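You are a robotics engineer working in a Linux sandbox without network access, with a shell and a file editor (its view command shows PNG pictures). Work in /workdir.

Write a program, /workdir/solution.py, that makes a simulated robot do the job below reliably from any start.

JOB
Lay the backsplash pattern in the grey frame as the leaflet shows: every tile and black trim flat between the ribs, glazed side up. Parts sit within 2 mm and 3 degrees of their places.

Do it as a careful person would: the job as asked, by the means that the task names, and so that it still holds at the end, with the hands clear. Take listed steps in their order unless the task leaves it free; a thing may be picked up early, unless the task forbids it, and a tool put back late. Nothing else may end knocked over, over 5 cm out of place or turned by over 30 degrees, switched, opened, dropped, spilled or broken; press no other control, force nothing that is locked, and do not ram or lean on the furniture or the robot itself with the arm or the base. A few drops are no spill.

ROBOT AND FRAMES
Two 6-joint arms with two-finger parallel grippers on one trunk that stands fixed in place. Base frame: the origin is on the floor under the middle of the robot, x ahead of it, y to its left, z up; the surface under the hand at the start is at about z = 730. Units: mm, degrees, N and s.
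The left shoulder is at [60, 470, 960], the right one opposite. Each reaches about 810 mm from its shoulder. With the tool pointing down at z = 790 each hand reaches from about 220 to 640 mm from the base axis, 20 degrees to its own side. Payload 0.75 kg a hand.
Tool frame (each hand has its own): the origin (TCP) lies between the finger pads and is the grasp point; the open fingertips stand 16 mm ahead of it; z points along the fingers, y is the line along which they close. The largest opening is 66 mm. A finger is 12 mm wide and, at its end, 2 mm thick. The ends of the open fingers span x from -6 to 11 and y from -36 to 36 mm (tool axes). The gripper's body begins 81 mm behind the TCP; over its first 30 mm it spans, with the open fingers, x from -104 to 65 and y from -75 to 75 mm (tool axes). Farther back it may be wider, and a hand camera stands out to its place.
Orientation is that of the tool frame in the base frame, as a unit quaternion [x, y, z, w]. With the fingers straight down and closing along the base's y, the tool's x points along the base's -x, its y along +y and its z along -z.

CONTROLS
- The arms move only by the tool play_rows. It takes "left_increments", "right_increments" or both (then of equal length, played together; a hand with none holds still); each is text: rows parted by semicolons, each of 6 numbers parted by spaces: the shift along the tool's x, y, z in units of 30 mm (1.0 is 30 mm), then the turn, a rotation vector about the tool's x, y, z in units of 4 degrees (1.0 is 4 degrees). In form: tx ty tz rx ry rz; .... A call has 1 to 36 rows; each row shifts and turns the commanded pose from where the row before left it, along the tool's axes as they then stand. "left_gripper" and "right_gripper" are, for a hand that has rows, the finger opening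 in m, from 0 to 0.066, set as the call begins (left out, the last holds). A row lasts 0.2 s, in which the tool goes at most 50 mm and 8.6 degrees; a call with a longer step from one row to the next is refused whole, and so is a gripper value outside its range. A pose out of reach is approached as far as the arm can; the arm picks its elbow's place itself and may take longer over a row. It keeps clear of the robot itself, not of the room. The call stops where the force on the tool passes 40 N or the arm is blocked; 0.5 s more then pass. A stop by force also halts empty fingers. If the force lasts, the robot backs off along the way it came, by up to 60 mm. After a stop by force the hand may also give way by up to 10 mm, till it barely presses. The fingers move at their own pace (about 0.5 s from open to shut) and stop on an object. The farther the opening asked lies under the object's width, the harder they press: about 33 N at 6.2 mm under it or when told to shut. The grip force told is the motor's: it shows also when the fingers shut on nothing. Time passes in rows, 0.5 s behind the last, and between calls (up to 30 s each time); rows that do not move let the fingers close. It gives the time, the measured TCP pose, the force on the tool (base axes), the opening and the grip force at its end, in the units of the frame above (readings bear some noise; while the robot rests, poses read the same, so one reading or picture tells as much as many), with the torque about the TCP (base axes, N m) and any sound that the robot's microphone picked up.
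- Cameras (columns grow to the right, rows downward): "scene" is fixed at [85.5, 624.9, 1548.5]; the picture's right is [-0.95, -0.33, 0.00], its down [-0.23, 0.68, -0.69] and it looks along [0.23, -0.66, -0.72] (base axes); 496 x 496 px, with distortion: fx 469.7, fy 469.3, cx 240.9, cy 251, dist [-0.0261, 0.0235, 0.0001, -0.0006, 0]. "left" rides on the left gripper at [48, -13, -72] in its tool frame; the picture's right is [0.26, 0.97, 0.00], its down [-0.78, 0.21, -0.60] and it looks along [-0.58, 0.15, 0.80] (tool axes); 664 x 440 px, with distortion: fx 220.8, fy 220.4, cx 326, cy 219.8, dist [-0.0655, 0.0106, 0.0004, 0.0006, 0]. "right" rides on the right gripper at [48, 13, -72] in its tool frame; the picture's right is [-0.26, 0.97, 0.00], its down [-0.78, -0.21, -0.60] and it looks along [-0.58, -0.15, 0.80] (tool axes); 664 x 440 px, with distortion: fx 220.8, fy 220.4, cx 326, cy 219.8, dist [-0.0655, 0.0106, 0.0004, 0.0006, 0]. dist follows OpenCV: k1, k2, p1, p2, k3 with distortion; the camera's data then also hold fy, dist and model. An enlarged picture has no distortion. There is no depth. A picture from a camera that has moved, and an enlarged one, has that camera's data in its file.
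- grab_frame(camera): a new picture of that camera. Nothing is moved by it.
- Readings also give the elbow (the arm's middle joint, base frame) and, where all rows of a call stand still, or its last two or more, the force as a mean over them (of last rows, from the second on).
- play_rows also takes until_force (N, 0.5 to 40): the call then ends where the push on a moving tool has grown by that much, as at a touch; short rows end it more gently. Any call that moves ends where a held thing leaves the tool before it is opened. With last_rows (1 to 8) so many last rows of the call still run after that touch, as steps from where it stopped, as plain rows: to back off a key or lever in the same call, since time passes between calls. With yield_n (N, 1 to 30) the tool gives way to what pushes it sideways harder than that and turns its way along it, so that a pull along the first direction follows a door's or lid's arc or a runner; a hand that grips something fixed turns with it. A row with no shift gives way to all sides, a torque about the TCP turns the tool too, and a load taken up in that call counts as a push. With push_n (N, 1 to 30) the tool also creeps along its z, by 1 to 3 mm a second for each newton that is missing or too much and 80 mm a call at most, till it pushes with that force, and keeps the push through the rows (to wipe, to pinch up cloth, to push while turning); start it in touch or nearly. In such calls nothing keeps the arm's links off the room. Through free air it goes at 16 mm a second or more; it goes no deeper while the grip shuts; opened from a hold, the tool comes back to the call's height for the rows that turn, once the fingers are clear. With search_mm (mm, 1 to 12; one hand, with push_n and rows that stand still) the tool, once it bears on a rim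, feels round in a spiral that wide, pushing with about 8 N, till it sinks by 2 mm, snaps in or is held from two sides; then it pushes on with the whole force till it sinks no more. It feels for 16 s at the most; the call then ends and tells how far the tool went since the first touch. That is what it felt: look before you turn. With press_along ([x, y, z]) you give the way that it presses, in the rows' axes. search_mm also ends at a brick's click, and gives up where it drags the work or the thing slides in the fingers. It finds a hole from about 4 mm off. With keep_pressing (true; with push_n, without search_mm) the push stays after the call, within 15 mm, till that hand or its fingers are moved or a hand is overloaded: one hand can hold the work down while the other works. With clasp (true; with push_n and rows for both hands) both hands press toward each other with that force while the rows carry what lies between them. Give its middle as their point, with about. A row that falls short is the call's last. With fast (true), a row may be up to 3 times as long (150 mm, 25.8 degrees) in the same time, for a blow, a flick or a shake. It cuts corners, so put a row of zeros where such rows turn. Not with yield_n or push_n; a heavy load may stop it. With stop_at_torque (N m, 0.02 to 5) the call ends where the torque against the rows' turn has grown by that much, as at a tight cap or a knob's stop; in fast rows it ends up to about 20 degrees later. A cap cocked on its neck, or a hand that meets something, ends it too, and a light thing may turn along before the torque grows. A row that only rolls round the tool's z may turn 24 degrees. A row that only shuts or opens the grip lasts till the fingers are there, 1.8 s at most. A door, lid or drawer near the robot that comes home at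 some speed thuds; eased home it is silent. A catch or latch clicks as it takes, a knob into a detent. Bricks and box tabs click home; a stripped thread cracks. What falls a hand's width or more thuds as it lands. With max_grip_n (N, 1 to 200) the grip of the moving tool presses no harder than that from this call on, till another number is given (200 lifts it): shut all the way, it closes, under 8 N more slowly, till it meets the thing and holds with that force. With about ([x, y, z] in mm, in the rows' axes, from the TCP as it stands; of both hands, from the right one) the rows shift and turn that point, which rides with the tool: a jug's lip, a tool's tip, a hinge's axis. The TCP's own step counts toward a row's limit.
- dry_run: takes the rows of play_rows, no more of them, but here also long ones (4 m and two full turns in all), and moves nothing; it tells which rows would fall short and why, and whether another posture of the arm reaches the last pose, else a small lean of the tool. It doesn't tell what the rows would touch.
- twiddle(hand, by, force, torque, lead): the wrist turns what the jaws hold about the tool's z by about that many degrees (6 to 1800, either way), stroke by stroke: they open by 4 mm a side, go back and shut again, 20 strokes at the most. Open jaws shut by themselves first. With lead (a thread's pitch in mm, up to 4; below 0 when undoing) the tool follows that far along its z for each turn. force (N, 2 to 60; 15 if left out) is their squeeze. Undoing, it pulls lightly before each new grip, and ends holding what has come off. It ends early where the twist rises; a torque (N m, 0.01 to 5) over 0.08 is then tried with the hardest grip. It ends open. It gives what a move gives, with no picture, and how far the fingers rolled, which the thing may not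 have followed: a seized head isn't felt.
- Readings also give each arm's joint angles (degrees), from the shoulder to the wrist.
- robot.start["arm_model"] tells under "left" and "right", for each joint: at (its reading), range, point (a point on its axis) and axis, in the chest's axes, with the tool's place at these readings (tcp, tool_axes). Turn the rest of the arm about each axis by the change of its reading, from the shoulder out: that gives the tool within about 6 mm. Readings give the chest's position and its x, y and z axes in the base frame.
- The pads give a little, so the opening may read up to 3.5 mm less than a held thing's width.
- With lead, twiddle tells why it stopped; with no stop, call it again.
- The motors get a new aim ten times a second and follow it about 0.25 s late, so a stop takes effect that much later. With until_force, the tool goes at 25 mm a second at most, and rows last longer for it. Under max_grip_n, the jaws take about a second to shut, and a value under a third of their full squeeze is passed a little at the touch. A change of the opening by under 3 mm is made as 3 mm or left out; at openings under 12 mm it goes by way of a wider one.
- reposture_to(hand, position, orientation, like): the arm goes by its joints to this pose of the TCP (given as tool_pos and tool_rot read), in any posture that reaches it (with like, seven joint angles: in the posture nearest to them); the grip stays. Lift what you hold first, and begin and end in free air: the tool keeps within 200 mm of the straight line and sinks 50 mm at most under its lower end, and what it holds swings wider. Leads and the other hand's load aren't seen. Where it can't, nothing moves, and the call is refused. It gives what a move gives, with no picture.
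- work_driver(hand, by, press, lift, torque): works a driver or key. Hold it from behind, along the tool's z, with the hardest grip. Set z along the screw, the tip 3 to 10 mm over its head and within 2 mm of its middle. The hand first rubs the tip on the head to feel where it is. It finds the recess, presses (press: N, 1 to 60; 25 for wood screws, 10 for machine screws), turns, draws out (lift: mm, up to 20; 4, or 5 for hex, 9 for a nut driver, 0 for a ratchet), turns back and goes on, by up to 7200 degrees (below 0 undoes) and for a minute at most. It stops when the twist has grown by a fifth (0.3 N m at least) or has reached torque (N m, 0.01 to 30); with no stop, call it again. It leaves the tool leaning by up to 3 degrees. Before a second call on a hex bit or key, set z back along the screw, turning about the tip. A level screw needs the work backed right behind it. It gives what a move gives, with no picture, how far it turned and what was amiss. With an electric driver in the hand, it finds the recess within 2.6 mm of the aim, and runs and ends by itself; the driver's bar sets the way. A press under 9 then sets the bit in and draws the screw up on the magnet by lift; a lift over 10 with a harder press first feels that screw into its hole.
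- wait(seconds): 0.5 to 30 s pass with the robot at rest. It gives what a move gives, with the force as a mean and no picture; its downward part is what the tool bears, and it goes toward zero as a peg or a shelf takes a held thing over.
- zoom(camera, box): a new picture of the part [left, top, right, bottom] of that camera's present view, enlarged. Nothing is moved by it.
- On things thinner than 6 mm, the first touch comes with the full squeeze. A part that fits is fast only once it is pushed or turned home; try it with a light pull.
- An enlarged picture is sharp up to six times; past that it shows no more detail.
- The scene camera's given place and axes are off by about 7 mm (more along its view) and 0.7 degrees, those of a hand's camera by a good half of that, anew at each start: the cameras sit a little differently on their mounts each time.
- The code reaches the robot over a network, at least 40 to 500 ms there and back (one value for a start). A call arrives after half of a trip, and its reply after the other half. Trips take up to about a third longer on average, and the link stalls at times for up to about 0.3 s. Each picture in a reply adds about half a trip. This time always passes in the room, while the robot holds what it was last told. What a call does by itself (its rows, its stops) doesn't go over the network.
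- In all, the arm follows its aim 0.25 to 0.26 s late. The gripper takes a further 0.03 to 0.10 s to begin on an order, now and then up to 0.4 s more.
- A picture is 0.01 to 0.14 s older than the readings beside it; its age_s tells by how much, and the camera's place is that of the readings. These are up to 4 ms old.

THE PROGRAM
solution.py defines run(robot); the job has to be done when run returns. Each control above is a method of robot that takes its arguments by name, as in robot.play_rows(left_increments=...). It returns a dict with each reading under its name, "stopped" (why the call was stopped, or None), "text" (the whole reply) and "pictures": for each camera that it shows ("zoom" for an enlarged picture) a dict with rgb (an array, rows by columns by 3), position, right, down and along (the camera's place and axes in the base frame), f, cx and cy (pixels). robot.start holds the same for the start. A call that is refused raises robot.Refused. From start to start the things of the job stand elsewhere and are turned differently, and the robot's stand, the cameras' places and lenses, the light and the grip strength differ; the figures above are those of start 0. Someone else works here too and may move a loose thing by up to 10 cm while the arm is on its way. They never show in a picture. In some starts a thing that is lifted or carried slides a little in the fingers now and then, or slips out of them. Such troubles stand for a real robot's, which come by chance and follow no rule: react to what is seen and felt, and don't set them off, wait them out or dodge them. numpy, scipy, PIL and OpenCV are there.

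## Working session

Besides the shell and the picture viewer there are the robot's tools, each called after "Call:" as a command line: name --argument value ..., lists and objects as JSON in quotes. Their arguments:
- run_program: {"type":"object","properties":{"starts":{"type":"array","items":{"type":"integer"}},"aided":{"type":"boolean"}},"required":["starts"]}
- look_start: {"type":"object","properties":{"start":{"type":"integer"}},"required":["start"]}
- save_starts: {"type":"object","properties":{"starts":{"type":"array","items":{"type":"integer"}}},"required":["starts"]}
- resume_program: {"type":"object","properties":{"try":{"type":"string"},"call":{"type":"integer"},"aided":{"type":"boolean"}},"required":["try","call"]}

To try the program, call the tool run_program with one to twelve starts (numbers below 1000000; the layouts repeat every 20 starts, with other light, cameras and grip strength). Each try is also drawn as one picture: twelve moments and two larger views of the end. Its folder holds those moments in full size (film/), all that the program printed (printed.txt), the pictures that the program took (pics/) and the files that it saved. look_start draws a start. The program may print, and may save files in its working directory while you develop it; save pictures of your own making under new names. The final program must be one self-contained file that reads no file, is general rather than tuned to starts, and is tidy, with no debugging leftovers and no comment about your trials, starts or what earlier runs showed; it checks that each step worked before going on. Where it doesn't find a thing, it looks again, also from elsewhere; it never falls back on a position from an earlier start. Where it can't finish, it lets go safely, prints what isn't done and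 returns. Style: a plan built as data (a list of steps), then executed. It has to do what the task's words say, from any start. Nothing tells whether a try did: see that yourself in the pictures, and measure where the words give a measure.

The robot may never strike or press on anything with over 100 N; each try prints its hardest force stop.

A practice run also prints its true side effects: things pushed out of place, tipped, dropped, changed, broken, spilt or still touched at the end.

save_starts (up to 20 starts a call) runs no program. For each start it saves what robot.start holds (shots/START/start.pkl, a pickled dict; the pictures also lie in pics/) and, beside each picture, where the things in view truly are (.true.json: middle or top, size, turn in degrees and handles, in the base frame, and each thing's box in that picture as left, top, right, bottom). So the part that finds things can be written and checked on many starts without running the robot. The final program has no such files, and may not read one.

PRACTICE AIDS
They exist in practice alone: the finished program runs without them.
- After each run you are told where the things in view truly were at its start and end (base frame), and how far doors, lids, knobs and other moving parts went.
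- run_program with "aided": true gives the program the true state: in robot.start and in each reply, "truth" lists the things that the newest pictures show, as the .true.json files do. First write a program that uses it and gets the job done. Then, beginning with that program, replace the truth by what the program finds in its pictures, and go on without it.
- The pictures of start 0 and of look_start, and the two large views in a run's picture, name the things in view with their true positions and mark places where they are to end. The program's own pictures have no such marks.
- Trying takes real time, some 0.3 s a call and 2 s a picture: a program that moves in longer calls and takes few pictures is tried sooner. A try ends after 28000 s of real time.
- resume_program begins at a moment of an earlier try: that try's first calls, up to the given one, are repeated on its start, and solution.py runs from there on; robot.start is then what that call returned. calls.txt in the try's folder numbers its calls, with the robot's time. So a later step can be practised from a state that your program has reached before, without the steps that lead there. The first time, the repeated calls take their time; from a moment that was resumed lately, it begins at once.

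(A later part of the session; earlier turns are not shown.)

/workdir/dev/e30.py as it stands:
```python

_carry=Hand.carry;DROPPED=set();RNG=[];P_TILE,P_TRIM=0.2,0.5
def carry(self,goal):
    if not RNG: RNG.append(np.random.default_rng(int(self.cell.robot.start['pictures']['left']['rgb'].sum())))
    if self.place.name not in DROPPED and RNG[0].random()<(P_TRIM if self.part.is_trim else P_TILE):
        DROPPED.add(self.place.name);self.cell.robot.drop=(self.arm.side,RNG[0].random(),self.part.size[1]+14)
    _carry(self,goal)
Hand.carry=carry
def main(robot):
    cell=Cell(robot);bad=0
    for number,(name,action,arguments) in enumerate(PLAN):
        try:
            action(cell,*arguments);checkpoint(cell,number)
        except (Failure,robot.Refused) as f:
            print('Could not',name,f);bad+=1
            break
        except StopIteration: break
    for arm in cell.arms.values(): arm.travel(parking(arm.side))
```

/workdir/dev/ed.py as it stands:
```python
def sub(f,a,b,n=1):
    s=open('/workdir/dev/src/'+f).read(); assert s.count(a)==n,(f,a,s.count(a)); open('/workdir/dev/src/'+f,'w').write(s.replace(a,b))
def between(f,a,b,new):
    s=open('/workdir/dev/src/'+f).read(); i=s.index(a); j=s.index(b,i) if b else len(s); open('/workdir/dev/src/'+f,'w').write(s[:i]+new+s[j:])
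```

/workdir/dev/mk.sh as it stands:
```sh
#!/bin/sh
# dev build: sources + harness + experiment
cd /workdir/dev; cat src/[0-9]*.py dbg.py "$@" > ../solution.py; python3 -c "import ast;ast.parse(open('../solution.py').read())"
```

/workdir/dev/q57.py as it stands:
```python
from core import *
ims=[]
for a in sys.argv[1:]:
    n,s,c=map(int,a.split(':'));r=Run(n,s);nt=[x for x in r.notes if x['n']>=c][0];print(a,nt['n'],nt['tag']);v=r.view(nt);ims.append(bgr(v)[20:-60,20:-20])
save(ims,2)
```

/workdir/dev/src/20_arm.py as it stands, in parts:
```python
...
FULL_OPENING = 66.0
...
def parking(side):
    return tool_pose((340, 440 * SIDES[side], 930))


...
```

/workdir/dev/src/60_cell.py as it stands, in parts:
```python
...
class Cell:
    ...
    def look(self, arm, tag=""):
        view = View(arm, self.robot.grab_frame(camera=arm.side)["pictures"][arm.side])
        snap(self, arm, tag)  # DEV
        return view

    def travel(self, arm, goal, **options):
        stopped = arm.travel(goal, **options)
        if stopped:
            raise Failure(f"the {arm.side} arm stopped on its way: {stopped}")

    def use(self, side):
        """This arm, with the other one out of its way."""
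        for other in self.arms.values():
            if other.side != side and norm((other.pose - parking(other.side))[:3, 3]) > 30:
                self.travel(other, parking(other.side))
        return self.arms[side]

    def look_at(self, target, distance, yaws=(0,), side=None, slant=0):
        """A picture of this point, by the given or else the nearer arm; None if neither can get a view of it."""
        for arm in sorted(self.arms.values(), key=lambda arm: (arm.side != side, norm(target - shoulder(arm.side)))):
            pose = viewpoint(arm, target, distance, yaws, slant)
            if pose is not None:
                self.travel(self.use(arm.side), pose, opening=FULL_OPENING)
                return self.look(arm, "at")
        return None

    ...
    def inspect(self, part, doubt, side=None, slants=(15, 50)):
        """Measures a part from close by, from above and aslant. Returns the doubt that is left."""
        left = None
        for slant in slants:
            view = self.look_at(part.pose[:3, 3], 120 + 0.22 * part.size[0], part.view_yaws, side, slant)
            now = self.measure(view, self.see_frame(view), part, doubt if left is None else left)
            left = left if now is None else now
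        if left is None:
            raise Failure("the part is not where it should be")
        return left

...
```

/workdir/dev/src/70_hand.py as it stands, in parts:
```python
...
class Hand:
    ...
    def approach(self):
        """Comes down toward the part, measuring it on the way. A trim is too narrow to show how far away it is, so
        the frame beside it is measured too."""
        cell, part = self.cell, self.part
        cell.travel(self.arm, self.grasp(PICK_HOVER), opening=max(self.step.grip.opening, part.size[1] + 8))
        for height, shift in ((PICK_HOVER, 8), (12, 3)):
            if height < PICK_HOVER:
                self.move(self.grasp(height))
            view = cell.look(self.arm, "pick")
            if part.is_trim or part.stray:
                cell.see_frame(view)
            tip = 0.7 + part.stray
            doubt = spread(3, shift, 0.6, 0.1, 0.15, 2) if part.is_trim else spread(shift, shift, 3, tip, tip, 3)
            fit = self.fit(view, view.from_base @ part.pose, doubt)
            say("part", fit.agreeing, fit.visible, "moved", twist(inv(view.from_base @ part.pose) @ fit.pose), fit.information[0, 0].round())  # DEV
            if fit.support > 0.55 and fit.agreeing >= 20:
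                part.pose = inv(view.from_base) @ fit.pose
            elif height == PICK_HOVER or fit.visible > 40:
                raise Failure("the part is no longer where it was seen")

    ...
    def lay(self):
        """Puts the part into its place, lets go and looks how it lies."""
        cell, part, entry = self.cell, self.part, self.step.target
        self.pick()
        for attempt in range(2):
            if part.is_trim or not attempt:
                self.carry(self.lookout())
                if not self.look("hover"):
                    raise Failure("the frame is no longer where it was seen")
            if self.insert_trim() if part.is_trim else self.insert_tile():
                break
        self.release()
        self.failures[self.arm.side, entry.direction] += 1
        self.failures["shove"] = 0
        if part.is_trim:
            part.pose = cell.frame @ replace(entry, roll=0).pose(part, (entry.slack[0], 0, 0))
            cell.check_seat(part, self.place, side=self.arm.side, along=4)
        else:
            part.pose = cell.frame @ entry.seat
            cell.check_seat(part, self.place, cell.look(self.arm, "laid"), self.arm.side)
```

```bash
cd /workdir/dev; f=../runs/036_start2004/dbg.txt; n=$(grep -n "call 430" $f | head -1 | cut -d: -f1); sed -n "$n,\$p" $f | grep -v "frame [lr]\|gap" | cut -c1-190 | head -60; f=../runs/036_start2012/dbg.txt; n=$(grep -n "call 334" $f | head -1 | cut -d: -f1); sed -n "$((n-6)),+22p" $f | cut -c1-200
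```

```text
   STEP white square tile at row 1, column 2 lay left 22/0/0/5.0 call 430 (array([-1,  1]), 13, 0, (3.5))
   part 84 84 moved [-1.22  0.96  1.2  -1.81 -1.48 -0.11] 280.0
   part 83 84 moved [ 0.22  0.14  0.16 -0.3  -0.08 -0.14] 270.0
   grasp miss [ 1.54  1.13 -1.34 -0.32 -0.13  0.29]
   held 50 65 moved [ 1.36 -0.15 -0.72 -0.17 -0.27  0.71] 43.7
   held 63 64 moved [-0.23 -0.05  0.24  0.19  0.13  0.11] 43.7
   held 59 63 moved [-0.12 -0.04  0.13  0.06 -0.14  0.03] 43.7
   held 60 63 moved [-0.04 -0.    0.05 -0.02 -0.23 -0.02] 43.7
   locate square [((2.68), 84, 84, 0)] [-1.13 -0.47  0.14 -0.02 -1.08 -0.48]
   SEAT white square tile at row 1, column 2 [1.32 0.67 0.56] [-1.13 -0.48  0.13 -0.02 -1.08 -0.48] [0.49 0.43 0.59 1.19 0.7  0.5 ] TRUE [0. 0. 0.] yaw 0 tilt 0 frame [555.0, 90.0] -90.0
   STEP blue square tile at row 1, column 1 lay left 38/0/0/5.0 call 449 (array([ 1, -1]), 10, -90, (3.5))
   part 37 44 moved [-2.42 -0.01 -0.05  0.38 -0.13 -0.79] 217.0
   part 61 63 moved [-0.37  2.91 -1.47  2.36 -1.17  3.53] 128.0
   grasp miss [-5.25 -1.54 -4.76  0.69 -0.74 -0.43]
blue square tile at row 1, column 1: the fingers did not come down beside the part
   locate square [((2.98), 63, 64, 0)] [  1.53 -11.18   1.78 -17.43   8.44  -6.86]
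   locate square [((1.59), 40, 44, 0)] [-2.62  0.01 -1.5  14.66 -3.    6.05]
   locate square [((1.9), 21, 24, 0)] [ 6.35 -0.09 -7.33  1.84 -5.05  1.39]
      found blue square 0 [618.22  91.72 774.21  -2.57   5.39  -0.4 ]
   survey missing {} 20
   STEP blue square tile at row 1, column 1 lay left 35/0/0/5.0 call 521 (array([ 1, -1]), 10, -90, (3.5))
   part 60 76 moved [  1.02 -19.62  -1.06   0.33   0.18  -1.09] 233.0
   part 60 66 moved [-1.44 -2.11 -0.61  1.09 -0.25  0.75] 213.0
   grasp miss [ 4.13  0.99  2.68 -0.43 -0.14  1.02]
blue square tile at row 1, column 1: the fingers did not come down beside the part
   [stopped] stopped in row 5 (left hand): the force on the tool passed its limit at 40 N (the readings are from after the stop); the commanded pose is now the measured one
Could not lay the far row of tiles the left arm stopped on its way: stopped in row 5 (left hand): the force on the tool passed its limit at 40 N (the readings are from after the stop); the c
calls 542 real s 1082 robot s 827.5
   frame left 7 7 moved [-0.01  0.01 -0.03  0.    0.    0.  ]
   locate long [((3.0), 132, 132, 0)] [ 0.09  1.2   0.24 -0.    0.13  0.22]
   frame left 22 38 moved [-0.68  0.36 -1.33  0.03  0.1   0.02]
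   locate long [((3.0), 132, 132, 0)] [-0.84  0.16  0.31 -0.02  0.38 -0.03]
      found green long 0 [408.94 359.97 753.98  -0.06   0.53   2.35]
   survey missing {} 20
   STEP green long tile at row 3, column 1 put_down left 0/0/0/3.5 call 334 
   frame left 0 0 moved [ 0. -0.  0.  0.  0. -0.]
   part 132 132 moved [ 0.22 -0.5  -0.59  0.03  0.38  0.06] 298.0
   frame left 0 0 moved [0. 0. 0. 0. 0. 0.]
   part 132 132 moved [ 0.57  0.09  0.38  0.02 -0.31 -0.1 ] 410.0
   [stopped] stopped in row 2 (left hand): the force on the tool passed its limit at 40 N (the readings are from after the stop); the commanded pose is now the measured one
   grasp miss [-1.09 -0.79 -2.89  0.31 -0.36  0.  ]
green long tile at row 3, column 1: the fingers did not come down beside the part
   frame right 970 1013 moved [-0.02 -0.08  0.21 -0.01  0.22  0.05]
   locate long [((3.0), 132, 132, 0)] [ 0.22  0.49 -0.06 -0.    0.04 -0.04]
   frame left 3 5 moved [ 0.09 -0.13  0.31 -0.   -0.02 -0.  ]
   locate long [((3.0), 132, 132, 0)] [ 0.44  1.34 -0.15 -0.    0.14  0.08]
   frame left 18 34 moved [-0.57  0.51 -1.54  0.04  0.1   0.02]
   locate long [((3.0), 132, 132, 0)] [-0.56  0.49  0.09  0.    0.3   0.02]
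      found green long 0 [409.1  360.14 753.88  -0.01   0.49   2.36]
   survey missing {} 20
   STEP green long tile at row 3, column 1 put_down left 0/0/25/3.5 call 360 
```

```bash
cd /workdir/dev; cat q74.py; python3 q74.py 36 2004 526 542 | cut -c1-200;  python3 q74.py 36 2012 336 346 | cut -c1-200; python3 q57.py 36:2012:337 36:2012:339 36:2012:361 36:2012:363
```

```text
from core import *
r=Run(int(sys.argv[1]),int(sys.argv[2]));a,b=int(sys.argv[3]),int(sys.argv[4])
for i in range(a,b):
    n,kw,rep,_=r.log[i]
    if n=='grab_frame': print(i,'grab',kw);continue
    h='left' if any(k.startswith('left') for k in kw) or kw.get('hand')=='left' else 'right'
    if h+'_tool_pos' not in rep: print(i,n);continue
    T=reading(rep,h);rows=kw.get(h+'_increments','')
    print(i,n,h,rows.count(';')+1,kw.get(h+'_gripper'),'pos',T[:3,3].round(1),'yaw %.0f tilt %.0f'%(heading(T@DOWN),tilt(T)),'F',rep[h+'_ft_force'],'op',rep[h+'_opening'],'J',np.round(inverse(h,T)),(rep['stopped'] or ''),'OOR' if 'out of reach' in rep['text'] else '', [l for l in rep['text'].split('\n') if 'sound' in l or 'heard' in l or 'keep' in l][:1])
526 play_rows left 2 None pos [613.4  66.4 794.2] yaw 1 tilt 30 F [-16.1, 13.8, 4.5] op 58.8 J [-41.  70.  28.  19.  58. -47.]   []
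527 play_rows left 1 None pos [612.   67.4 795.3] yaw 1 tilt 30 F [-14.1, 12.1, 2.5] op 58.8 J [-41.  70.  27.  19.  59. -47.]   []
528 play_rows left 2 None pos [615.   64.6 798.7] yaw 2 tilt 31 F [-1.7, 1.2, 5.0] op 58.8 J [-41.  70.  27.  20.  58. -48.]   []
529 play_rows left 1 None pos [612.   65.3 798.1] yaw 2 tilt 30 F [-16.2, 13.7, 3.4] op 58.8 J [-41.  70.  28.  19.  59. -48.]   []
530 play_rows left 2 None pos [611.8  64.8 788.5] yaw 2 tilt 30 F [2.7, -2.3, 2.2] op 58.8 J [-41.  70.  28.  19.  57. -48.]   []
531 play_rows left 2 None pos [617.2  61.4 818.6] yaw 1 tilt 31 F [-9.3, 8.9, 1.4] op 58.8 J [-41.  69.  25.  19.  60. -47.]   []
532 play_rows left 5 None pos [609.9  66.7 785.5] yaw 0 tilt 30 F [-8.7, 5.8, 6.8] op 59.0 J [-41.  70.  29.  20.  57. -48.]  OOR []
533 play_rows left 1 None pos [607.7  68.6 786.1] yaw -0 tilt 29 F [14.2, -12.2, -1.6] op 58.8 J [-41.  69.  31.  20.  57. -48.]   []
534 play_rows left 1 0.053 pos [607.1  70.1 786.1] yaw 0 tilt 29 F [-6.0, 6.1, -0.7] op 52.8 J [-41.  69.  31.  20.  58. -48.]   []
535 play_rows left 3 None pos [607.6  68.3 821.2] yaw 1 tilt 29 F [0.1, 0.0, -3.7] op 52.8 J [-41.  67.  28.  19.  62. -46.]   []
536 play_rows left 2 None pos [609.1  66.  867.4] yaw 1 tilt 30 F [-2.2, 3.7, -3.0] op 52.8 J [-41.  66.  22.  17.  68. -44.]   []
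537 reposture_to left 1 None pos [607.5  67.2 859.5] yaw 0 tilt 29 F [-10.3, 9.0, 0.8] op 52.8 J [-41.  66.  22.  17.  68. -44.]   []
538 play_rows left 8 0.066 pos [554.1  84.1 846.7] yaw -1 tilt 19 F [-8.6, 7.3, 0.1] op 65.8 J [-42.  55.  43.  13.  68. -44.] stopped in row 5 (left hand): the force on the tool passed its limit at 4
539 play_rows left 2 None pos [560.   79.6 881.4] yaw -1 tilt 20 F [1.4, -1.4, -4.2] op 65.8 J [-42.  55.  38.  13.  72. -43.]   []
540 reposture_to left 1 None pos [556.8  82.1 874.9] yaw -1 tilt 19 F [4.1, -2.8, 2.1] op 65.8 J [-42.  55.  39.  13.  72. -43.]   []
541 play_rows left 14 None pos [345.1 435.4 935.7] yaw 1 tilt 2 F [5.9, 0.3, -0.7] op 65.8 J [ -6.  -9. 125.  -2.  63.  -6.]   []
336 grab {'camera': 'left'}
337 play_rows left 1 None pos [411.3 362.5 778.9] yaw 0 tilt 2 F [-5.2, 2.0, 2.9] op 53.0 J [-18.  25. 115.   2.  42. -19.]   []
338 grab {'camera': 'left'}
339 play_rows left 2 None pos [412.9 361.7 769.7] yaw -1 tilt 2 F [-4.1, 1.8, 14.0] op 52.7 J [-18.  26. 115.   2.  40. -18.]   []
340 play_rows left 1 None pos [412.2 361.9 774. ] yaw -0 tilt 2 F [3.9, 0.3, -5.9] op 53.0 J [-18.  26. 115.   2.  41. -19.]   []
341 play_rows left 2 None pos [414.  361.1 769.8] yaw -0 tilt 1 F [-3.5, 2.3, 14.1] op 52.7 J [-18.  26. 115.   2.  40. -19.]   []
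342 play_rows left 1 None pos [414.  361.3 774.6] yaw 0 tilt 1 F [5.9, -1.1, -5.1] op 53.0 J [-18.  25. 115.   2.  40. -19.]   []
343 play_rows left 2 None pos [413.9 361.4 769.6] yaw -0 tilt 1 F [-9.1, 3.8, 20.1] op 52.7 J [-18.  26. 115.   2.  40. -19.]   []
344 play_rows left 1 None pos [413.  361.6 772.5] yaw 1 tilt 2 F [2.1, -0.5, -5.1] op 53.0 J [-18.  26. 115.   2.  41. -20.]   []
345 play_rows left 2 None pos [413.7 360.9 769.8] yaw 0 tilt 1 F [0.2, 0.3, 4.7] op 52.7 J [-18.  26. 115.   2.  40. -19.] stopped in row 2 (left hand): the force on the tool passed its limit at 40 N 
36:2012:337 338 pick
36:2012:339 353 at
36:2012:361 362 pick
36:2012:363 364 pick
```

View /workdir/v/a.png

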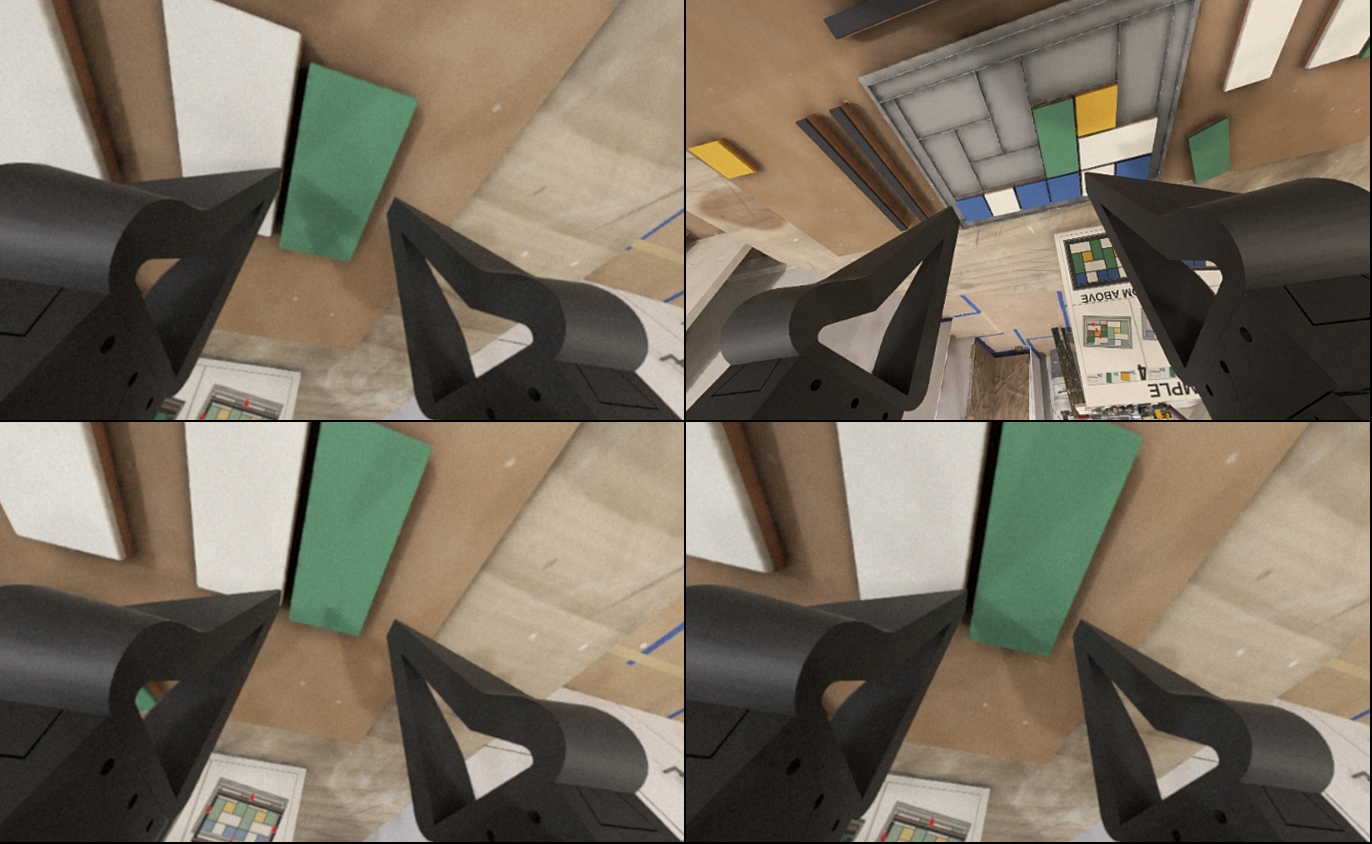

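```bash
cd /workdir/dev; python3 - <<'E'
from ed import *
sub('60_cell.py','''        """This arm, with the other one out of its way."""
        for other in self.arms.values():
            if other.side != side and norm((other.pose - parking(other.side))[:3, 3]) > 30:
                self.travel(other, parking(other.side))
''','''        """This arm, with the other one out of its way. If that one is stopped, it tries again from higher up."""
        for other in self.arms.values():
            spot = parking(other.side)
            if other.side != side and norm((other.pose - spot)[:3, 3]) > 30 and other.travel(spot):
                self.travel(other, spot)
''')
sub('60_cell.py','''            if pose is not None:
                self.travel(self.use(arm.side), pose, opening=FULL_OPENING)
                return self.look(arm, "at")
''','''            if pose is not None and not self.use(arm.side).travel(pose, opening=FULL_OPENING):
                return self.look(arm, "at")
''')
E
sed -i 's/P_TILE,P_TRIM=0.2,0.5/P_TILE,P_TRIM=0.1,0.75/' e30.py; ./mk.sh e30.py
```

```text
(no output)
```

Call:
run_program --starts '[2020,2022,2024,2026,2027,2028,2030,2031,2034,2037]' --aided true

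```text
start 2020: the program ran to its end; ended at 1328 s after 995 calls; force stops 0; side effects: none; picture: runs/037_start2020/film.png
truly, at the start (base frame, mm): setting frame middle [405.0, -60.0, 750.0], turned -90.0 degrees; long tile middle [355.0, 179.0, 748.0], turned 3.0 degrees; long tile middle [355.0, 345.0, 748.0], turned -2.0 degrees; long tile middle [473.0, 262.0, 748.0], turned 0.0 degrees; long tile middle [237.0, 179.0, 748.0], turned 2.0 degrees; square tile middle [396.0, -371.0, 748.0], turned -119.0 degrees; long tile middle [355.0, 262.0, 748.0], turned 3.0 degrees; long tile middle [473.0, 179.0, 748.0], turned -2.0 degrees; long tile middle [237.0, 262.0, 748.0], turned 0.0 degrees; long tile middle [473.0, 345.0, 748.0], turned 2.0 degrees; square tile middle [315.0, -465.0, 748.0], turned -93.0 degrees; square tile middle [235.0, -385.0, 748.0], turned -87.0 degrees; square tile middle [395.0, -465.0, 748.0], turned -92.0 degrees; square tile middle [485.0, -373.0, 748.0], turned 118.0 degrees; square tile middle [235.0, -465.0, 748.0], turned -88.0 degrees; square tile middle [475.0, -465.0, 748.0], turned -93.0 degrees
truly, at the end (base frame, mm): setting frame middle [407.0, -59.0, 750.0], turned -90.0 degrees; long tile middle [355.0, 179.0, 748.0], turned 3.0 degrees; long tile middle [355.0, 345.0, 748.0], turned -2.0 degrees; long tile middle [473.0, 262.0, 748.0], turned 0.0 degrees; long tile middle [237.0, 179.0, 748.0], turned 2.0 degrees; square tile middle [396.0, -371.0, 748.0], turned -119.0 degrees; long tile middle [355.0, 262.0, 748.0], turned 3.0 degrees; long tile middle [404.0, -36.0, 771.0], turned 0.0 degrees; long tile middle [237.0, 262.0, 748.0], turned 0.0 degrees; long tile middle [473.0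, 345.0, 748.0], turned 2.0 degrees; square tile middle [315.0, -465.0, 748.0], turned -93.0 degrees; square tile middle [479.0, -179.0, 760.0], turned 0.0 degrees; square tile middle [431.0, -36.0, 760.0], turned 90.0 degrees; square tile middle [480.0, -29.0, 763.0], turned 178.0 degrees; square tile middle [479.0, -83.0, 760.0], turned 0.0 degrees; square tile middle [478.0, -131.0, 760.0], turned 0.0 degrees
calls 995 s 2227

start 2022: the program ran to its end; ended at 3511 s after 1953 calls; force stops 1, the hardest at 40 N; side effects: none; picture: runs/037_start2022/film.png
truly, at the start (base frame, mm): setting frame middle [455.0, 90.0, 750.0], turned -90.0 degrees; long tile middle [405.0, 329.0, 748.0], turned 3.0 degrees; long tile middle [405.0, 495.0, 748.0], turned -2.0 degrees; long tile middle [523.0, 412.0, 748.0], turned 0.0 degrees; long tile middle [287.0, 329.0, 748.0], turned 2.0 degrees; square tile middle [445.0, -235.0, 748.0], turned -93.0 degrees; long tile middle [405.0, 412.0, 748.0], turned 3.0 degrees; long tile middle [523.0, 329.0, 748.0], turned -2.0 degrees; long tile middle [287.0, 412.0, 748.0], turned 0.0 degrees; long tile middle [537.0, 497.0, 748.0], turned -7.0 degrees; square tile middle [365.0, -315.0, 748.0], turned -93.0 degrees; square tile middle [268.0, -226.0, 748.0], turned 174.0 degrees; square tile middle [445.0, -315.0, 748.0], turned -92.0 degrees; square tile middle [525.0, -235.0, 748.0], turned -90.0 degrees; square tile middle [285.0, -315.0, 748.0], turned -88.0 degrees; square tile middle [525.0, -315.0, 748.0], turned -93.0 degrees
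truly, at the end (base frame, mm): setting frame middle [455.0, 90.0, 750.0], turned -90.0 degrees; long tile middle [383.0, 138.0, 760.0], turned -90.0 degrees; long tile middle [407.0, 66.0, 760.0], turned 0.0 degrees; long tile middle [407.0, 209.0, 760.0], turned 0.0 degrees; long tile middle [383.0, -6.0, 760.0], turned -90.0 degrees; square tile middle [431.0, 162.0, 760.0], turned -1.0 degrees; long tile middle [479.0, 186.0, 760.0], turned -90.0 degrees; long tile middle [455.0, 114.0, 760.0], turned 0.0 degrees; long tile middle [455.0, -30.0, 760.0], turned 180.0 degrees; long tile middle [479.0, 42.0, 760.0], turned -90.0 degrees; square tile middle [431.0, 18.0, 760.0], turned -90.0 degrees; square tile middle [527.0, 162.0, 760.0], turned -90.0 degrees; square tile middle [527.0, -30.0, 760.0], turned -90.0 degrees; square tile middle [527.0, 210.0, 760.0], turned -90.0 degrees; square tile middle [527.0, 18.0, 760.0], turned 0.0 degrees; square tile middle [527.0, 65.0, 760.0], turned -90.0 degrees
calls 1953 s 3926

start 2024: the program ran to its end; ended at 1532 s after 993 calls; force stops 0; side effects: none; picture: runs/037_start2024/film.png
truly, at the start (base frame, mm): setting frame middle [555.0, 90.0, 750.0], turned -90.0 degrees; long tile middle [505.0, 329.0, 748.0], turned 3.0 degrees; long tile middle [505.0, 495.0, 748.0], turned -2.0 degrees; long tile middle [635.0, 408.0, 748.0], turned -167.0 degrees; long tile middle [387.0, 329.0, 748.0], turned 2.0 degrees; square tile middle [551.0, -255.0, 748.0], turned -5.0 degrees; long tile middle [505.0, 412.0, 748.0], turned 3.0 degrees; long tile middle [623.0, 329.0, 748.0], turned -2.0 degrees; long tile middle [387.0, 412.0, 748.0], turned 0.0 degrees; long tile middle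 [623.0, 495.0, 748.0], turned 2.0 degrees; square tile middle [465.0, -315.0, 748.0], turned -93.0 degrees; square tile middle [393.0, -247.0, 748.0], turned 46.0 degrees; square tile middle [539.0, -323.0, 748.0], turned -6.0 degrees; square tile middle [625.0, -235.0, 748.0], turned -90.0 degrees; square tile middle [385.0, -315.0, 748.0], turned -88.0 degrees; square tile middle [625.0, -315.0, 748.0], turned -93.0 degrees
truly, at the end (base frame, mm): setting frame middle [554.0, 89.0, 750.0], turned -90.0 degrees; long tile middle [579.0, 185.0, 760.0], turned -90.0 degrees; long tile middle [554.0, -31.0, 760.0], turned 180.0 degrees; long tile middle [506.0, 66.0, 760.0], turned 179.0 degrees; long tile middle [482.0, -6.0, 760.0], turned -90.0 degrees; square tile middle [530.0, 18.0, 760.0], turned 90.0 degrees; long tile middle [482.0, 137.0, 760.0], turned -90.0 degrees; long tile middle [555.0, 114.0, 760.0], turned 0.0 degrees; long tile middle [507.0, 210.0, 760.0], turned 0.0 degrees; long tile middle [578.0, 41.0, 760.0], turned -91.0 degrees; square tile middle [531.0, 161.0, 760.0], turned 0.0 degrees; square tile middle [626.0, 65.0, 760.0], turned 90.0 degrees; square tile middle [626.0, 17.0, 760.0], turned 89.0 degrees; square tile middle [626.0, -30.0, 760.0], turned -90.0 degrees; square tile middle [626.0, 114.0, 760.0], turned 0.0 degrees; square tile middle [626.0, 162.0, 760.0], turned 0.0 degrees
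calls 993 s 1928

start 2026: the program ran to its end; ended at 1453 s after 941 calls; force stops 0; side effects: none; picture: runs/037_start2026/film.png
truly, at the start (base frame, mm): setting frame middle [405.0, -60.0, 750.0], turned -90.0 degrees; long tile middle [355.0, 179.0, 748.0], turned 3.0 degrees; long tile middle [355.0, 345.0, 748.0], turned -2.0 degrees; long tile middle [473.0, 262.0, 748.0], turned 0.0 degrees; long tile middle [237.0, 179.0, 748.0], turned 2.0 degrees; square tile middle [395.0, -385.0, 748.0], turned -93.0 degrees; long tile middle [355.0, 262.0, 748.0], turned 3.0 degrees; long tile middle [473.0, 179.0, 748.0], turned -2.0 degrees; long tile middle [237.0, 262.0, 748.0], turned 0.0 degrees; long tile middle [462.0, 356.0, 748.0], turned -87.0 degrees; square tile middle [315.0, -465.0, 748.0], turned -93.0 degrees; square tile middle [235.0, -385.0, 748.0], turned -87.0 degrees; square tile middle [382.0, -474.0, 748.0], turned 114.0 degrees; square tile middle [475.0, -385.0, 748.0], turned -90.0 degrees; square tile middle [235.0, -465.0, 748.0], turned -88.0 degrees; square tile middle [475.0, -465.0, 748.0], turned -93.0 degrees
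truly, at the end (base frame, mm): setting frame middle [405.0, -60.0, 750.0], turned -90.0 degrees; long tile middle [429.0, 36.0, 760.0], turned -90.0 degrees; long tile middle [357.0, -84.0, 760.0], turned 180.0 degrees; long tile middle [357.0, 60.0, 760.0], turned 0.0 degrees; long tile middle [333.0, -156.0, 760.0], turned 90.0 degrees; square tile middle [381.0, 12.0, 760.0], turned 1.0 degrees; long tile middle [333.0, -12.0, 760.0], turned -89.0 degrees; long tile middle [405.0, -36.0, 760.0], turned -1.0 degrees; long tile middle [405.0, -180.0, 760.0], turned 0.0 degrees; long tile middle [429.0, -108.0, 760.0], turned -90.0 degrees; square tile middle [381.0, -132.0, 760.0], turned -90.0 degrees; square tile middle [477.0, -180.0, 760.0], turned -1.0 degrees; square tile middle [477.0, -132.0, 760.0], turned -180.0 degrees; square tile middle [477.0, -36.0, 760.0], turned -90.0 degrees; square tile middle [477.0, -84.0, 760.0], turned 0.0 degrees; square tile middle [477.0, 11.0, 760.0], turned 0.0 degrees
calls 941 s 1854

start 2027: the program ran to its end; ended at 330 s after 177 calls; force stops 0; side effects: none; picture: runs/037_start2027/film.png
truly, at the start (base frame, mm): setting frame middle [555.0, 90.0, 750.0], turned -90.0 degrees; long tile middle [505.0, 329.0, 748.0], turned 3.0 degrees; long tile middle [505.0, 495.0, 748.0], turned -2.0 degrees; long tile middle [623.0, 412.0, 748.0], turned 0.0 degrees; long tile middle [387.0, 329.0, 748.0], turned 2.0 degrees; square tile middle [545.0, -235.0, 748.0], turned -93.0 degrees; long tile middle [505.0, 412.0, 748.0], turned 3.0 degrees; long tile middle [623.0, 329.0, 748.0], turned -2.0 degrees; long tile middle [387.0, 412.0, 748.0], turned 0.0 degrees; long tile middle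 [623.0, 495.0, 748.0], turned 2.0 degrees; square tile middle [465.0, -315.0, 748.0], turned -93.0 degrees; square tile middle [370.0, -230.0, 748.0], turned -27.0 degrees; square tile middle [545.0, -315.0, 748.0], turned -92.0 degrees; square tile middle [625.0, -235.0, 748.0], turned -90.0 degrees; square tile middle [385.0, -315.0, 748.0], turned -88.0 degrees; square tile middle [625.0, -315.0, 748.0], turned -93.0 degrees
truly, at the end (base frame, mm): setting frame middle [555.0, 90.0, 750.0], turned -90.0 degrees; long tile middle [505.0, 329.0, 748.0], turned 3.0 degrees; long tile middle [505.0, 495.0, 748.0], turned -2.0 degrees; long tile middle [623.0, 412.0, 748.0], turned 0.0 degrees; long tile middle [387.0, 329.0, 748.0], turned 2.0 degrees; square tile middle [545.0, -235.0, 748.0], turned -93.0 degrees; long tile middle [505.0, 412.0, 748.0], turned 3.0 degrees; long tile middle [623.0, 329.0, 748.0], turned -2.0 degrees; long tile middle [387.0, 412.0, 748.0], turned 0.0 degrees; long tile middle [623.0, 495.0, 748.0], turned 2.0 degrees; square tile middle [465.0, -315.0, 748.0], turned -93.0 degrees; square tile middle [370.0, -230.0, 748.0], turned -27.0 degrees; square tile middle [627.0, 18.0, 760.0], turned 0.0 degrees; square tile middle [632.0, -31.0, 763.0], turned -92.0 degrees; square tile middle [385.0, -315.0, 748.0], turned -88.0 degrees; square tile middle [625.0, -315.0, 748.0], turned -93.0 degrees
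calls 177 s 425

start 2028: the program ran to its end; ended at 4821 s after 2521 calls; force stops 0; side effects: none; picture: runs/037_start2028/film.png
truly, at the start (base frame, mm): setting frame middle [405.0, 40.0, 750.0], turned -90.0 degrees; long tile middle [355.0, 279.0, 748.0], turned 3.0 degrees; long tile middle [339.0, 459.0, 748.0], turned -97.0 degrees; long tile middle [468.0, 381.0, 748.0], turned 1.0 degrees; long tile middle [237.0, 279.0, 748.0], turned 2.0 degrees; square tile middle [395.0, -285.0, 748.0], turned -93.0 degrees; long tile middle [355.0, 362.0, 748.0], turned 3.0 degrees; long tile middle [473.0, 279.0, 748.0], turned -2.0 degrees; long tile middle [237.0, 362.0, 748.0], turned 0.0 degrees; long tile middle [473.0, 445.0, 748.0], turned 2.0 degrees; square tile middle [315.0, -365.0, 748.0], turned -93.0 degrees; square tile middle [235.0, -285.0, 748.0], turned -87.0 degrees; square tile middle [395.0, -365.0, 748.0], turned -92.0 degrees; square tile middle [475.0, -285.0, 748.0], turned -90.0 degrees; square tile middle [235.0, -365.0, 748.0], turned -88.0 degrees; square tile middle [475.0, -365.0, 748.0], turned -93.0 degrees
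truly, at the end (base frame, mm): setting frame middle [405.0, 40.0, 750.0], turned -90.0 degrees; long tile middle [429.0, -8.0, 760.0], turned -90.0 degrees; long tile middle [405.0, -80.0, 760.0], turned 0.0 degrees; long tile middle [358.0, 159.0, 760.0], turned 0.0 degrees; long tile middle [333.0, -56.0, 760.0], turned -90.0 degrees; square tile middle [382.0, 112.0, 760.0], turned 0.0 degrees; long tile middle [334.0, 88.0, 760.0], turned -90.0 degrees; long tile middle [405.0, 64.0, 760.0], turned 0.0 degrees; long tile middle [358.0, 16.0, 760.0], turned 0.0 degrees; long tile middle [430.0, 135.0, 760.0], turned -90.0 degrees; square tile middle [381.0, -32.0, 760.0], turned 0.0 degrees; square tile middle [478.0, 159.0, 760.0], turned 0.0 degrees; square tile middle [478.0, 111.0, 760.0], turned 0.0 degrees; square tile middle [477.0, 16.0, 760.0], turned 0.0 degrees; square tile middle [477.0, -80.0, 760.0], turned 0.0 degrees; square tile middle [477.0, -32.0, 760.0], turned -90.0 degrees
calls 2521 s 4883

start 2030: the program ran to its end; ended at 2830 s after 1554 calls; force stops 1, the hardest at 41 N; side effects: none; picture: runs/037_start2030/film.png
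truly, at the start (base frame, mm): setting frame middle [412.0, 82.0, 750.0], turned -85.0 degrees; long tile middle [355.0, 329.0, 748.0], turned 3.0 degrees; long tile middle [355.0, 495.0, 748.0], turned -2.0 degrees; long tile middle [473.0, 412.0, 748.0], turned 0.0 degrees; long tile middle [237.0, 329.0, 748.0], turned 2.0 degrees; square tile middle [395.0, -235.0, 748.0], turned -93.0 degrees; long tile middle [355.0, 412.0, 748.0], turned 3.0 degrees; long tile middle [473.0, 329.0, 748.0], turned -2.0 degrees; long tile middle [237.0, 412.0, 748.0], turned 0.0 degrees; long tile middle [468.0, 514.0, 748.0], turned 125.0 degrees; square tile middle [315.0, -315.0, 748.0], turned -93.0 degrees; square tile middle [235.0, -235.0, 748.0], turned -87.0 degrees; square tile middle [395.0, -315.0, 748.0], turned -92.0 degrees; square tile middle [475.0, -235.0, 748.0], turned -90.0 degrees; square tile middle [231.0, -327.0, 748.0], turned 109.0 degrees; square tile middle [475.0, -315.0, 748.0], turned -93.0 degrees
truly, at the end (base frame, mm): setting frame middle [412.0, 82.0, 750.0], turned -85.0 degrees; long tile middle [336.0, 124.0, 760.0], turned -85.0 degrees; long tile middle [367.0, 54.0, 760.0], turned 4.0 degrees; long tile middle [355.0, 198.0, 760.0], turned 5.0 degrees; long tile middle [440.0, 36.0, 760.0], turned -85.0 degrees; square tile middle [382.0, 152.0, 760.0], turned 4.0 degrees; long tile middle [428.0, 180.0, 760.0], turned -85.0 degrees; long tile middle [410.0, 106.0, 760.0], turned 5.0 degrees; long tile middle [422.0, -38.0, 760.0], turned -175.0 degrees; long tile middle [348.0, -19.0, 760.0], turned 95.0 degrees; square tile middle [395.0, 8.0, 760.0], turned -175.0 degrees; square tile middle [482.0, 111.0, 760.0], turned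 -85.0 degrees; square tile middle [478.0, 160.0, 760.0], turned -85.0 degrees; square tile middle [493.0, -32.0, 760.0], turned -85.0 degrees; square tile middle [474.0, 207.0, 760.0], turned 95.0 degrees; square tile middle [490.0, 16.0, 760.0], turned -85.0 degrees
calls 1554 s 3059

start 2031: the program ran to its end; ended at 1776 s after 1219 calls; force stops 0; side effects: none; picture: runs/037_start2031/film.png
truly, at the start (base frame, mm): setting frame middle [455.0, 90.0, 750.0], turned -90.0 degrees; long tile middle [405.0, 329.0, 748.0], turned 3.0 degrees; long tile middle [405.0, 495.0, 748.0], turned -2.0 degrees; long tile middle [523.0, 412.0, 748.0], turned 0.0 degrees; long tile middle [287.0, 329.0, 748.0], turned 2.0 degrees; square tile middle [457.0, -254.0, 748.0], turned -6.0 degrees; long tile middle [405.0, 412.0, 748.0], turned 3.0 degrees; long tile middle [523.0, 329.0, 748.0], turned -2.0 degrees; long tile middle [287.0, 412.0, 748.0], turned 0.0 degrees; long tile middle [536.0, 508.0, 748.0], turned 153.0 degrees; square tile middle [365.0, -315.0, 748.0], turned -93.0 degrees; square tile middle [285.0, -235.0, 748.0], turned -87.0 degrees; square tile middle [445.0, -315.0, 748.0], turned -92.0 degrees; square tile middle [535.0, -249.0, 748.0], turned -6.0 degrees; square tile middle [285.0, -315.0, 748.0], turned -88.0 degrees; square tile middle [525.0, -315.0, 748.0], turned -93.0 degrees
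truly, at the end (base frame, mm): setting frame middle [462.0, 85.0, 750.0], turned -91.0 degrees; long tile middle [391.0, 134.0, 760.0], turned -91.0 degrees; long tile middle [414.0, 61.0, 760.0], turned -1.0 degrees; long tile middle [417.0, 205.0, 760.0], turned -1.0 degrees; long tile middle [485.0, 36.0, 760.0], turned -91.0 degrees; square tile middle [440.0, 157.0, 760.0], turned 89.0 degrees; long tile middle [488.0, 180.0, 760.0], turned -91.0 degrees; long tile middle [463.0, 109.0, 760.0], turned -1.0 degrees; long tile middle [459.0, -36.0, 760.0], turned 179.0 degrees; long tile middle [388.0, -10.0, 760.0], turned 89.0 degrees; square tile middle [437.0, 13.0, 760.0], turned -91.0 degrees; square tile middle [534.0, 107.0, 760.0], turned -1.0 degrees; square tile middle [535.0, 155.0, 760.0], turned -91.0 degrees; square tile middle [531.0, -37.0, 760.0], turned -1.0 degrees; square tile middle [536.0, 203.0, 760.0], turned -91.0 degrees; square tile middle [533.0, 11.0, 760.0], turned -1.0 degrees
calls 1219 s 2662

start 2034: the program ran to its end; ended at 2006 s after 1256 calls; force stops 0; side effects: none; picture: runs/037_start2034/film.png
truly, at the start (base frame, mm): setting frame middle [505.0, 40.0, 750.0], turned -90.0 degrees; long tile middle [455.0, 279.0, 748.0], turned 3.0 degrees; long tile middle [455.0, 445.0, 748.0], turned -2.0 degrees; long tile middle [573.0, 362.0, 748.0], turned 0.0 degrees; long tile middle [337.0, 279.0, 748.0], turned 2.0 degrees; square tile middle [495.0, -285.0, 748.0], turned -93.0 degrees; long tile middle [455.0, 362.0, 748.0], turned 3.0 degrees; long tile middle [573.0, 279.0, 748.0], turned -2.0 degrees; long tile middle [337.0, 362.0, 748.0], turned 0.0 degrees; long tile middle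 [573.0, 445.0, 748.0], turned 2.0 degrees; square tile middle [415.0, -365.0, 748.0], turned -93.0 degrees; square tile middle [335.0, -285.0, 748.0], turned -87.0 degrees; square tile middle [495.0, -365.0, 748.0], turned -92.0 degrees; square tile middle [575.0, -285.0, 748.0], turned -90.0 degrees; square tile middle [331.0, -378.0, 748.0], turned -144.0 degrees; square tile middle [575.0, -365.0, 748.0], turned -93.0 degrees
truly, at the end (base frame, mm): setting frame middle [507.0, 40.0, 750.0], turned -90.0 degrees; long tile middle [530.0, 136.0, 760.0], turned -90.0 degrees; long tile middle [459.0, 16.0, 760.0], turned -180.0 degrees; long tile middle [458.0, 160.0, 760.0], turned 0.0 degrees; long tile middle [435.0, -56.0, 760.0], turned -90.0 degrees; square tile middle [482.0, 112.0, 760.0], turned 0.0 degrees; long tile middle [531.0, -8.0, 760.0], turned -90.0 degrees; long tile middle [506.0, 64.0, 760.0], turned 0.0 degrees; long tile middle [507.0, -79.0, 760.0], turned -180.0 degrees; long tile middle [435.0, 88.0, 760.0], turned -90.0 degrees; square tile middle [483.0, -32.0, 760.0], turned -90.0 degrees; square tile middle [579.0, -80.0, 760.0], turned -90.0 degrees; square tile middle [578.0, 113.0, 760.0], turned 0.0 degrees; square tile middle [578.0, 17.0, 760.0], turned -90.0 degrees; square tile middle [579.0, 160.0, 760.0], turned -180.0 degrees; square tile middle [579.0, -32.0, 760.0], turned -90.0 degrees
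calls 1256 s 2533

start 2037: the program ran to its end; ended at 138 s after 60 calls; force stops 0; side effects: none; picture: runs/037_start2037/film.png
truly, at the start (base frame, mm): setting frame middle [555.0, 40.0, 750.0], turned -90.0 degrees; long tile middle [505.0, 279.0, 748.0], turned 3.0 degrees; long tile middle [505.0, 445.0, 748.0], turned -2.0 degrees; long tile middle [623.0, 362.0, 748.0], turned 0.0 degrees; long tile middle [387.0, 279.0, 748.0], turned 2.0 degrees; square tile middle [564.0, -278.0, 748.0], turned -171.0 degrees; long tile middle [505.0, 362.0, 748.0], turned 3.0 degrees; long tile middle [623.0, 279.0, 748.0], turned -2.0 degrees; long tile middle [387.0, 362.0, 748.0], turned 0.0 degrees; long tile middle [623.0, 445.0, 748.0], turned 2.0 degrees; square tile middle [468.0, -375.0, 748.0], turned -43.0 degrees; square tile middle [367.0, -294.0, 748.0], turned 127.0 degrees; square tile middle [545.0, -365.0, 748.0], turned -92.0 degrees; square tile middle [645.0, -278.0, 748.0], turned -98.0 degrees; square tile middle [385.0, -365.0, 748.0], turned -88.0 degrees; square tile middle [625.0, -365.0, 748.0], turned -93.0 degrees
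truly, at the end (base frame, mm): setting frame middle [555.0, 40.0, 750.0], turned -90.0 degrees; long tile middle [505.0, 279.0, 748.0], turned 3.0 degrees; long tile middle [505.0, 445.0, 748.0], turned -2.0 degrees; long tile middle [623.0, 362.0, 748.0], turned 0.0 degrees; long tile middle [387.0, 279.0, 748.0], turned 2.0 degrees; square tile middle [564.0, -278.0, 748.0], turned -171.0 degrees; long tile middle [505.0, 362.0, 748.0], turned 3.0 degrees; long tile middle [623.0, 279.0, 748.0], turned -2.0 degrees; long tile middle [387.0, 362.0, 748.0], turned 0.0 degrees; long tile middle [623.0, 445.0, 748.0], turned 2.0 degrees; square tile middle [468.0, -375.0, 748.0], turned -43.0 degrees; square tile middle [367.0, -294.0, 748.0], turned 127.0 degrees; square tile middle [545.0, -365.0, 748.0], turned -92.0 degrees; square tile middle [645.0, -278.0, 748.0], turned -98.0 degrees; square tile middle [385.0, -365.0, 748.0], turned -88.0 degrees; square tile middle [625.0, -365.0, 748.0], turned -93.0 degrees
calls 60 s 142
```

```bash
cd /workdir/dev; python3 dig.py 37 | sed 's/the part is no longer where it was seen/GONE/g; s/the frame is no longer where it was seen/FRAME/g; s/the fingers did not come down beside the part/NODOWN/g; s/the part is not where it should be/NOTTHERE/g' | cut -c1-700; tail -12 ../runs/037_start2037/dbg.txt | cut -c1-200
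```

```text
== 037_start2020 ['calls 995 real s 2227 robot s 1328.1'] ['checkpoint 2 call 363']
   blue square r1c1 lay:r@79 <FRAME> lay:r@103 <FRAME> lay:r@125 <FRAME> lay:r@147 <GONE> lay:r@160 <FRAME> lay:r@182 <FRAME> lay:r@204 <FRAME> lay:l@229
   green long r2c3 lay:l@363 lay:r@414 SLIP! <slip> lay:r@444 lay:r@499 lay:r@531 lay:r@574 lay:r@621 lay:r@649 lay:r@681 lay:l@724 lay:r@770 lay:r@820 lay:l@851 SLIP! <slip> lay:l@874 lay:l@917 lay:l@950 <<Could not lay the green long tile at row 2, column 3 the left arm stopped on its way: stopped in row>>
== 037_start2022 ['calls 1953 real s 3926 robot s 3510.5'] ['checkpoint 17 call 1951']
   blue square r1c3 put_down:r@127 lay:l@141 <drop> lay:l@174
   white square r1c2 put_down:r@197 <drop> put_down:r@222 lay:l@236
   far trim lay:l@579 <drop> lay:r@619 <NOTTHERE> shove:r@1311 stand_up:l@1321 STOP! <NODOWN> shove:l@1647 stand_up:l@1660 lay:l@1688 shove:l@1711
   left trim lay:l@1721 <drop> put_down:r@1749 lay:l@1764 shove:l@1791
   right trim lay:l@1805 <NOTTHERE> lay:r@1821 shove:r@1847
== 037_start2024 ['calls 993 real s 1928 robot s 1531.6'] ['checkpoint 17 call 991']
   blue square r1c4 put_down:r@94 lay:l@110 <drop> lay:l@133
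   blue square r1c1 put_down:r@239 <drop> put_down:l@264 lay:l@281
   green long r2c3 lay:l@300 <drop> lay:l@322
   yellow square r3c2 put_down:r@387 <drop> lay:l@411
   yellow square r3c5 lay:r@520 <drop> lay:r@545
   white long r4c5 lay:l@610 SLIP! <slip> lay:l@630
   far trim lay:l@651 <drop> lay:l@677 shove:l@701
   left trim put_down:r@713 lay:l@730 SLIP! <slip> lay:l@754 shove:l@780
   right trim lay:r@790 <drop> stand_up:r@817 lay:l@843 shove:r@867
   near trim lay:l@880 <drop> lay:l@905 shove:l@927
== 037_start2026 ['calls 941 real s 1854 robot s 1453.0'] ['checkpoint 17 call 939']
   green long r2c3 lay:l@198 SLIP! <slip> lay:r@223
   green long r3c4 put_down:l@366 lay:r@380 <drop> lay:r@405
   green long r2c6 put_down:l@450 <drop> put_down:l@475 SLIP! <slip> put_down:l@502 lay:r@516
   far trim lay:r@565 <drop> lay:r@594 SLIP! <slip> lay:r@615 shove:r@637
   left trim lay:r@651 <drop> lay:r@675 shove:l@699
   right trim lay:r@714 SLIP! <slip> stand_up:r@738 <drop> stand_up:r@762 lay:r@790 shove:r@823
== 037_start2027 ['calls 177 real s 425 robot s 329.5'] ['checkpoint 1 call 35']
   blue square r1c6 lay:r@73 <<Could not lay the far row of tiles no part for the blue square tile at row 1, column 6 is within rea>>
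== 037_start2028 ['calls 2521 real s 4883 robot s 4820.9'] ['checkpoint 14 call 690']
   white square r1c2 put_down:r@126 <drop> put_down:r@150 lay:l@166
   far trim put_down:r@478 <drop> shove:l@508 <NOTTHERE> stand_up:r@530 lay:l@559 shove:l@583
   left trim put_down:r@593 <NOTTHERE> put_down:r@609 <drop> put_down:r@637 lay:l@653 shove:l@678
   right trim put_down:l@690 <NOTTHERE> shove:r@796 lay:r@808 <drop> lay:l@1389 <GONE> lay:l@1404 <GONE> stand_up:r@1427 <NODOWN> lay:l@2020 <GONE> lay:l@2035 <GONE> put_down:l@2050 <the fingers did not get hold of the part> put_down:l@2125 <the fingers did not get hold of the part> put_down:l@2172 SLIP! <slip> put_down:l@2249 <the fingers did not get hold of the part> put_down:l@2290 <NODOWN> put_down:l@2340 <the fingers did not get hold of the part> SLIP! <<Could not lay the right trim the fingers did not get hold of the part>>
== 037_start2030 ['calls 1554 real s 3059 robot s 2830.2'] ['checkpoint 15 call 864']
   white square r1c5 lay:r@29 <drop> lay:r@53
   blue square r1c4 lay:r@97 STOP! <NODOWN> lay:r@119
   blue square r1c3 put_down:r@141 <NODOWN> put_down:r@161 lay:l@175
   yellow square r3c5 lay:r@440 <drop> lay:r@465
   white long r4c5 lay:l@533 SLIP! <slip> lay:l@555 <drop> lay:l@577
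   far trim lay:l@597 <drop> lay:l@627 shove:l@649
   left trim put_down:r@661 <drop> put_down:r@690 lay:l@704 shove:l@733
   right trim lay:r@743 <NOTTHERE> lay:r@761 <drop> put_down:r@791 SLIP! <slip> lay:r@828 shove:r@854
   near trim put_down:l@864 <drop> <<Could not lay the near trim no part for the near trim is within reach>>
== 037_start2031 ['calls 1219 real s 2662 robot s 1775.5'] ['checkpoint 13 call 647']
   white square r1c5 lay:r@79 <drop> lay:r@103
   white long r2c1 lay:l@302 <drop> lay:l@324
   yellow square r3c5 lay:r@479 <drop> lay:r@506
   white long r4c5 lay:l@565 <drop> lay:l@588
   left trim lay:l@647 <drop> lay:l@685 lay:l@721 lay:l@759 lay:l@793 lay:l@827 lay:l@863 lay:l@905 lay:l@939 lay:l@977 lay:l@1013 lay:l@1047 lay:l@1081 lay:l@1115 lay:l@1149 lay:l@1183 <<Could not lay the left trim the left arm stopped on its way: INJECTED drop>>
== 037_start2034 ['calls 1256 real s 2533 robot s 2006.0'] ['checkpoint 13 call 1185']
   blue square r1c4 lay:r@39 shove:l@66
   white square r1c5 lay:r@79 SLIP! <slip> lay:r@103 shove:r@143
   blue square r1c6 lay:r@197 shove:r@227
   blue square r1c1 put_down:r@284 <drop> put_down:r@309 lay:l@325
   white long r2c1 lay:l@390 <GONE> lay:l@405
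   yellow square r3c2 lay:r@427 <drop>
   white long r4c2 lay:l@485 SLIP! <slip> lay:l@506
   white long r2c4 lay:l@527 <drop> lay:l@549
   green long r2c6 put_down:l@678 <drop> put_down:l@703 lay:r@719
   far trim put_down:l@792 <GONE> shove:l@1135 lay:l@1145 shove:l@1171
   left trim lay:l@1185 <drop> <<Could not lay the left trim no part for the left trim is within reach>>
== 037_start2037 ['calls 60 real s 142 robot s 137.9'] []
Could not find the frame the views of the frame do not agree
   frame left 481 517 moved [ 0.95  0.4  -0.29 -0.08 -0.02  0.  ]
   frame right 558 589 moved [-3.87 -5.17 -0.75  0.04  0.01 -0.59]
   frame right 554 600 moved [-1.    9.67  2.28  0.44 -0.4   0.34]
   frame left 605 722 moved [-1.   -1.03  0.24  0.32 -0.13 -0.08]
   frame left 496 559 moved [ 1.41  1.5  -0.13 -0.28  0.16  0.15]
   frame left 522 564 moved [ 0.21 -0.8   0.05  0.05  0.37  0.18]
   frame left 488 514 moved [ 1.02  0.56 -0.21 -0.11 -0.09 -0.03]
   frame right 552 597 moved [-4.47 -5.3  -0.32  0.02  0.01 -0.47]
   frame right 557 601 moved [-1.22  9.86  1.88  0.36 -0.37  0.38]
   frame left 602 728 moved [-0.76 -0.97  0.6   0.29 -0.24 -0.06]
Could not find the frame the views of the frame do not agree
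calls 60 real s 142 robot s 137.9
```

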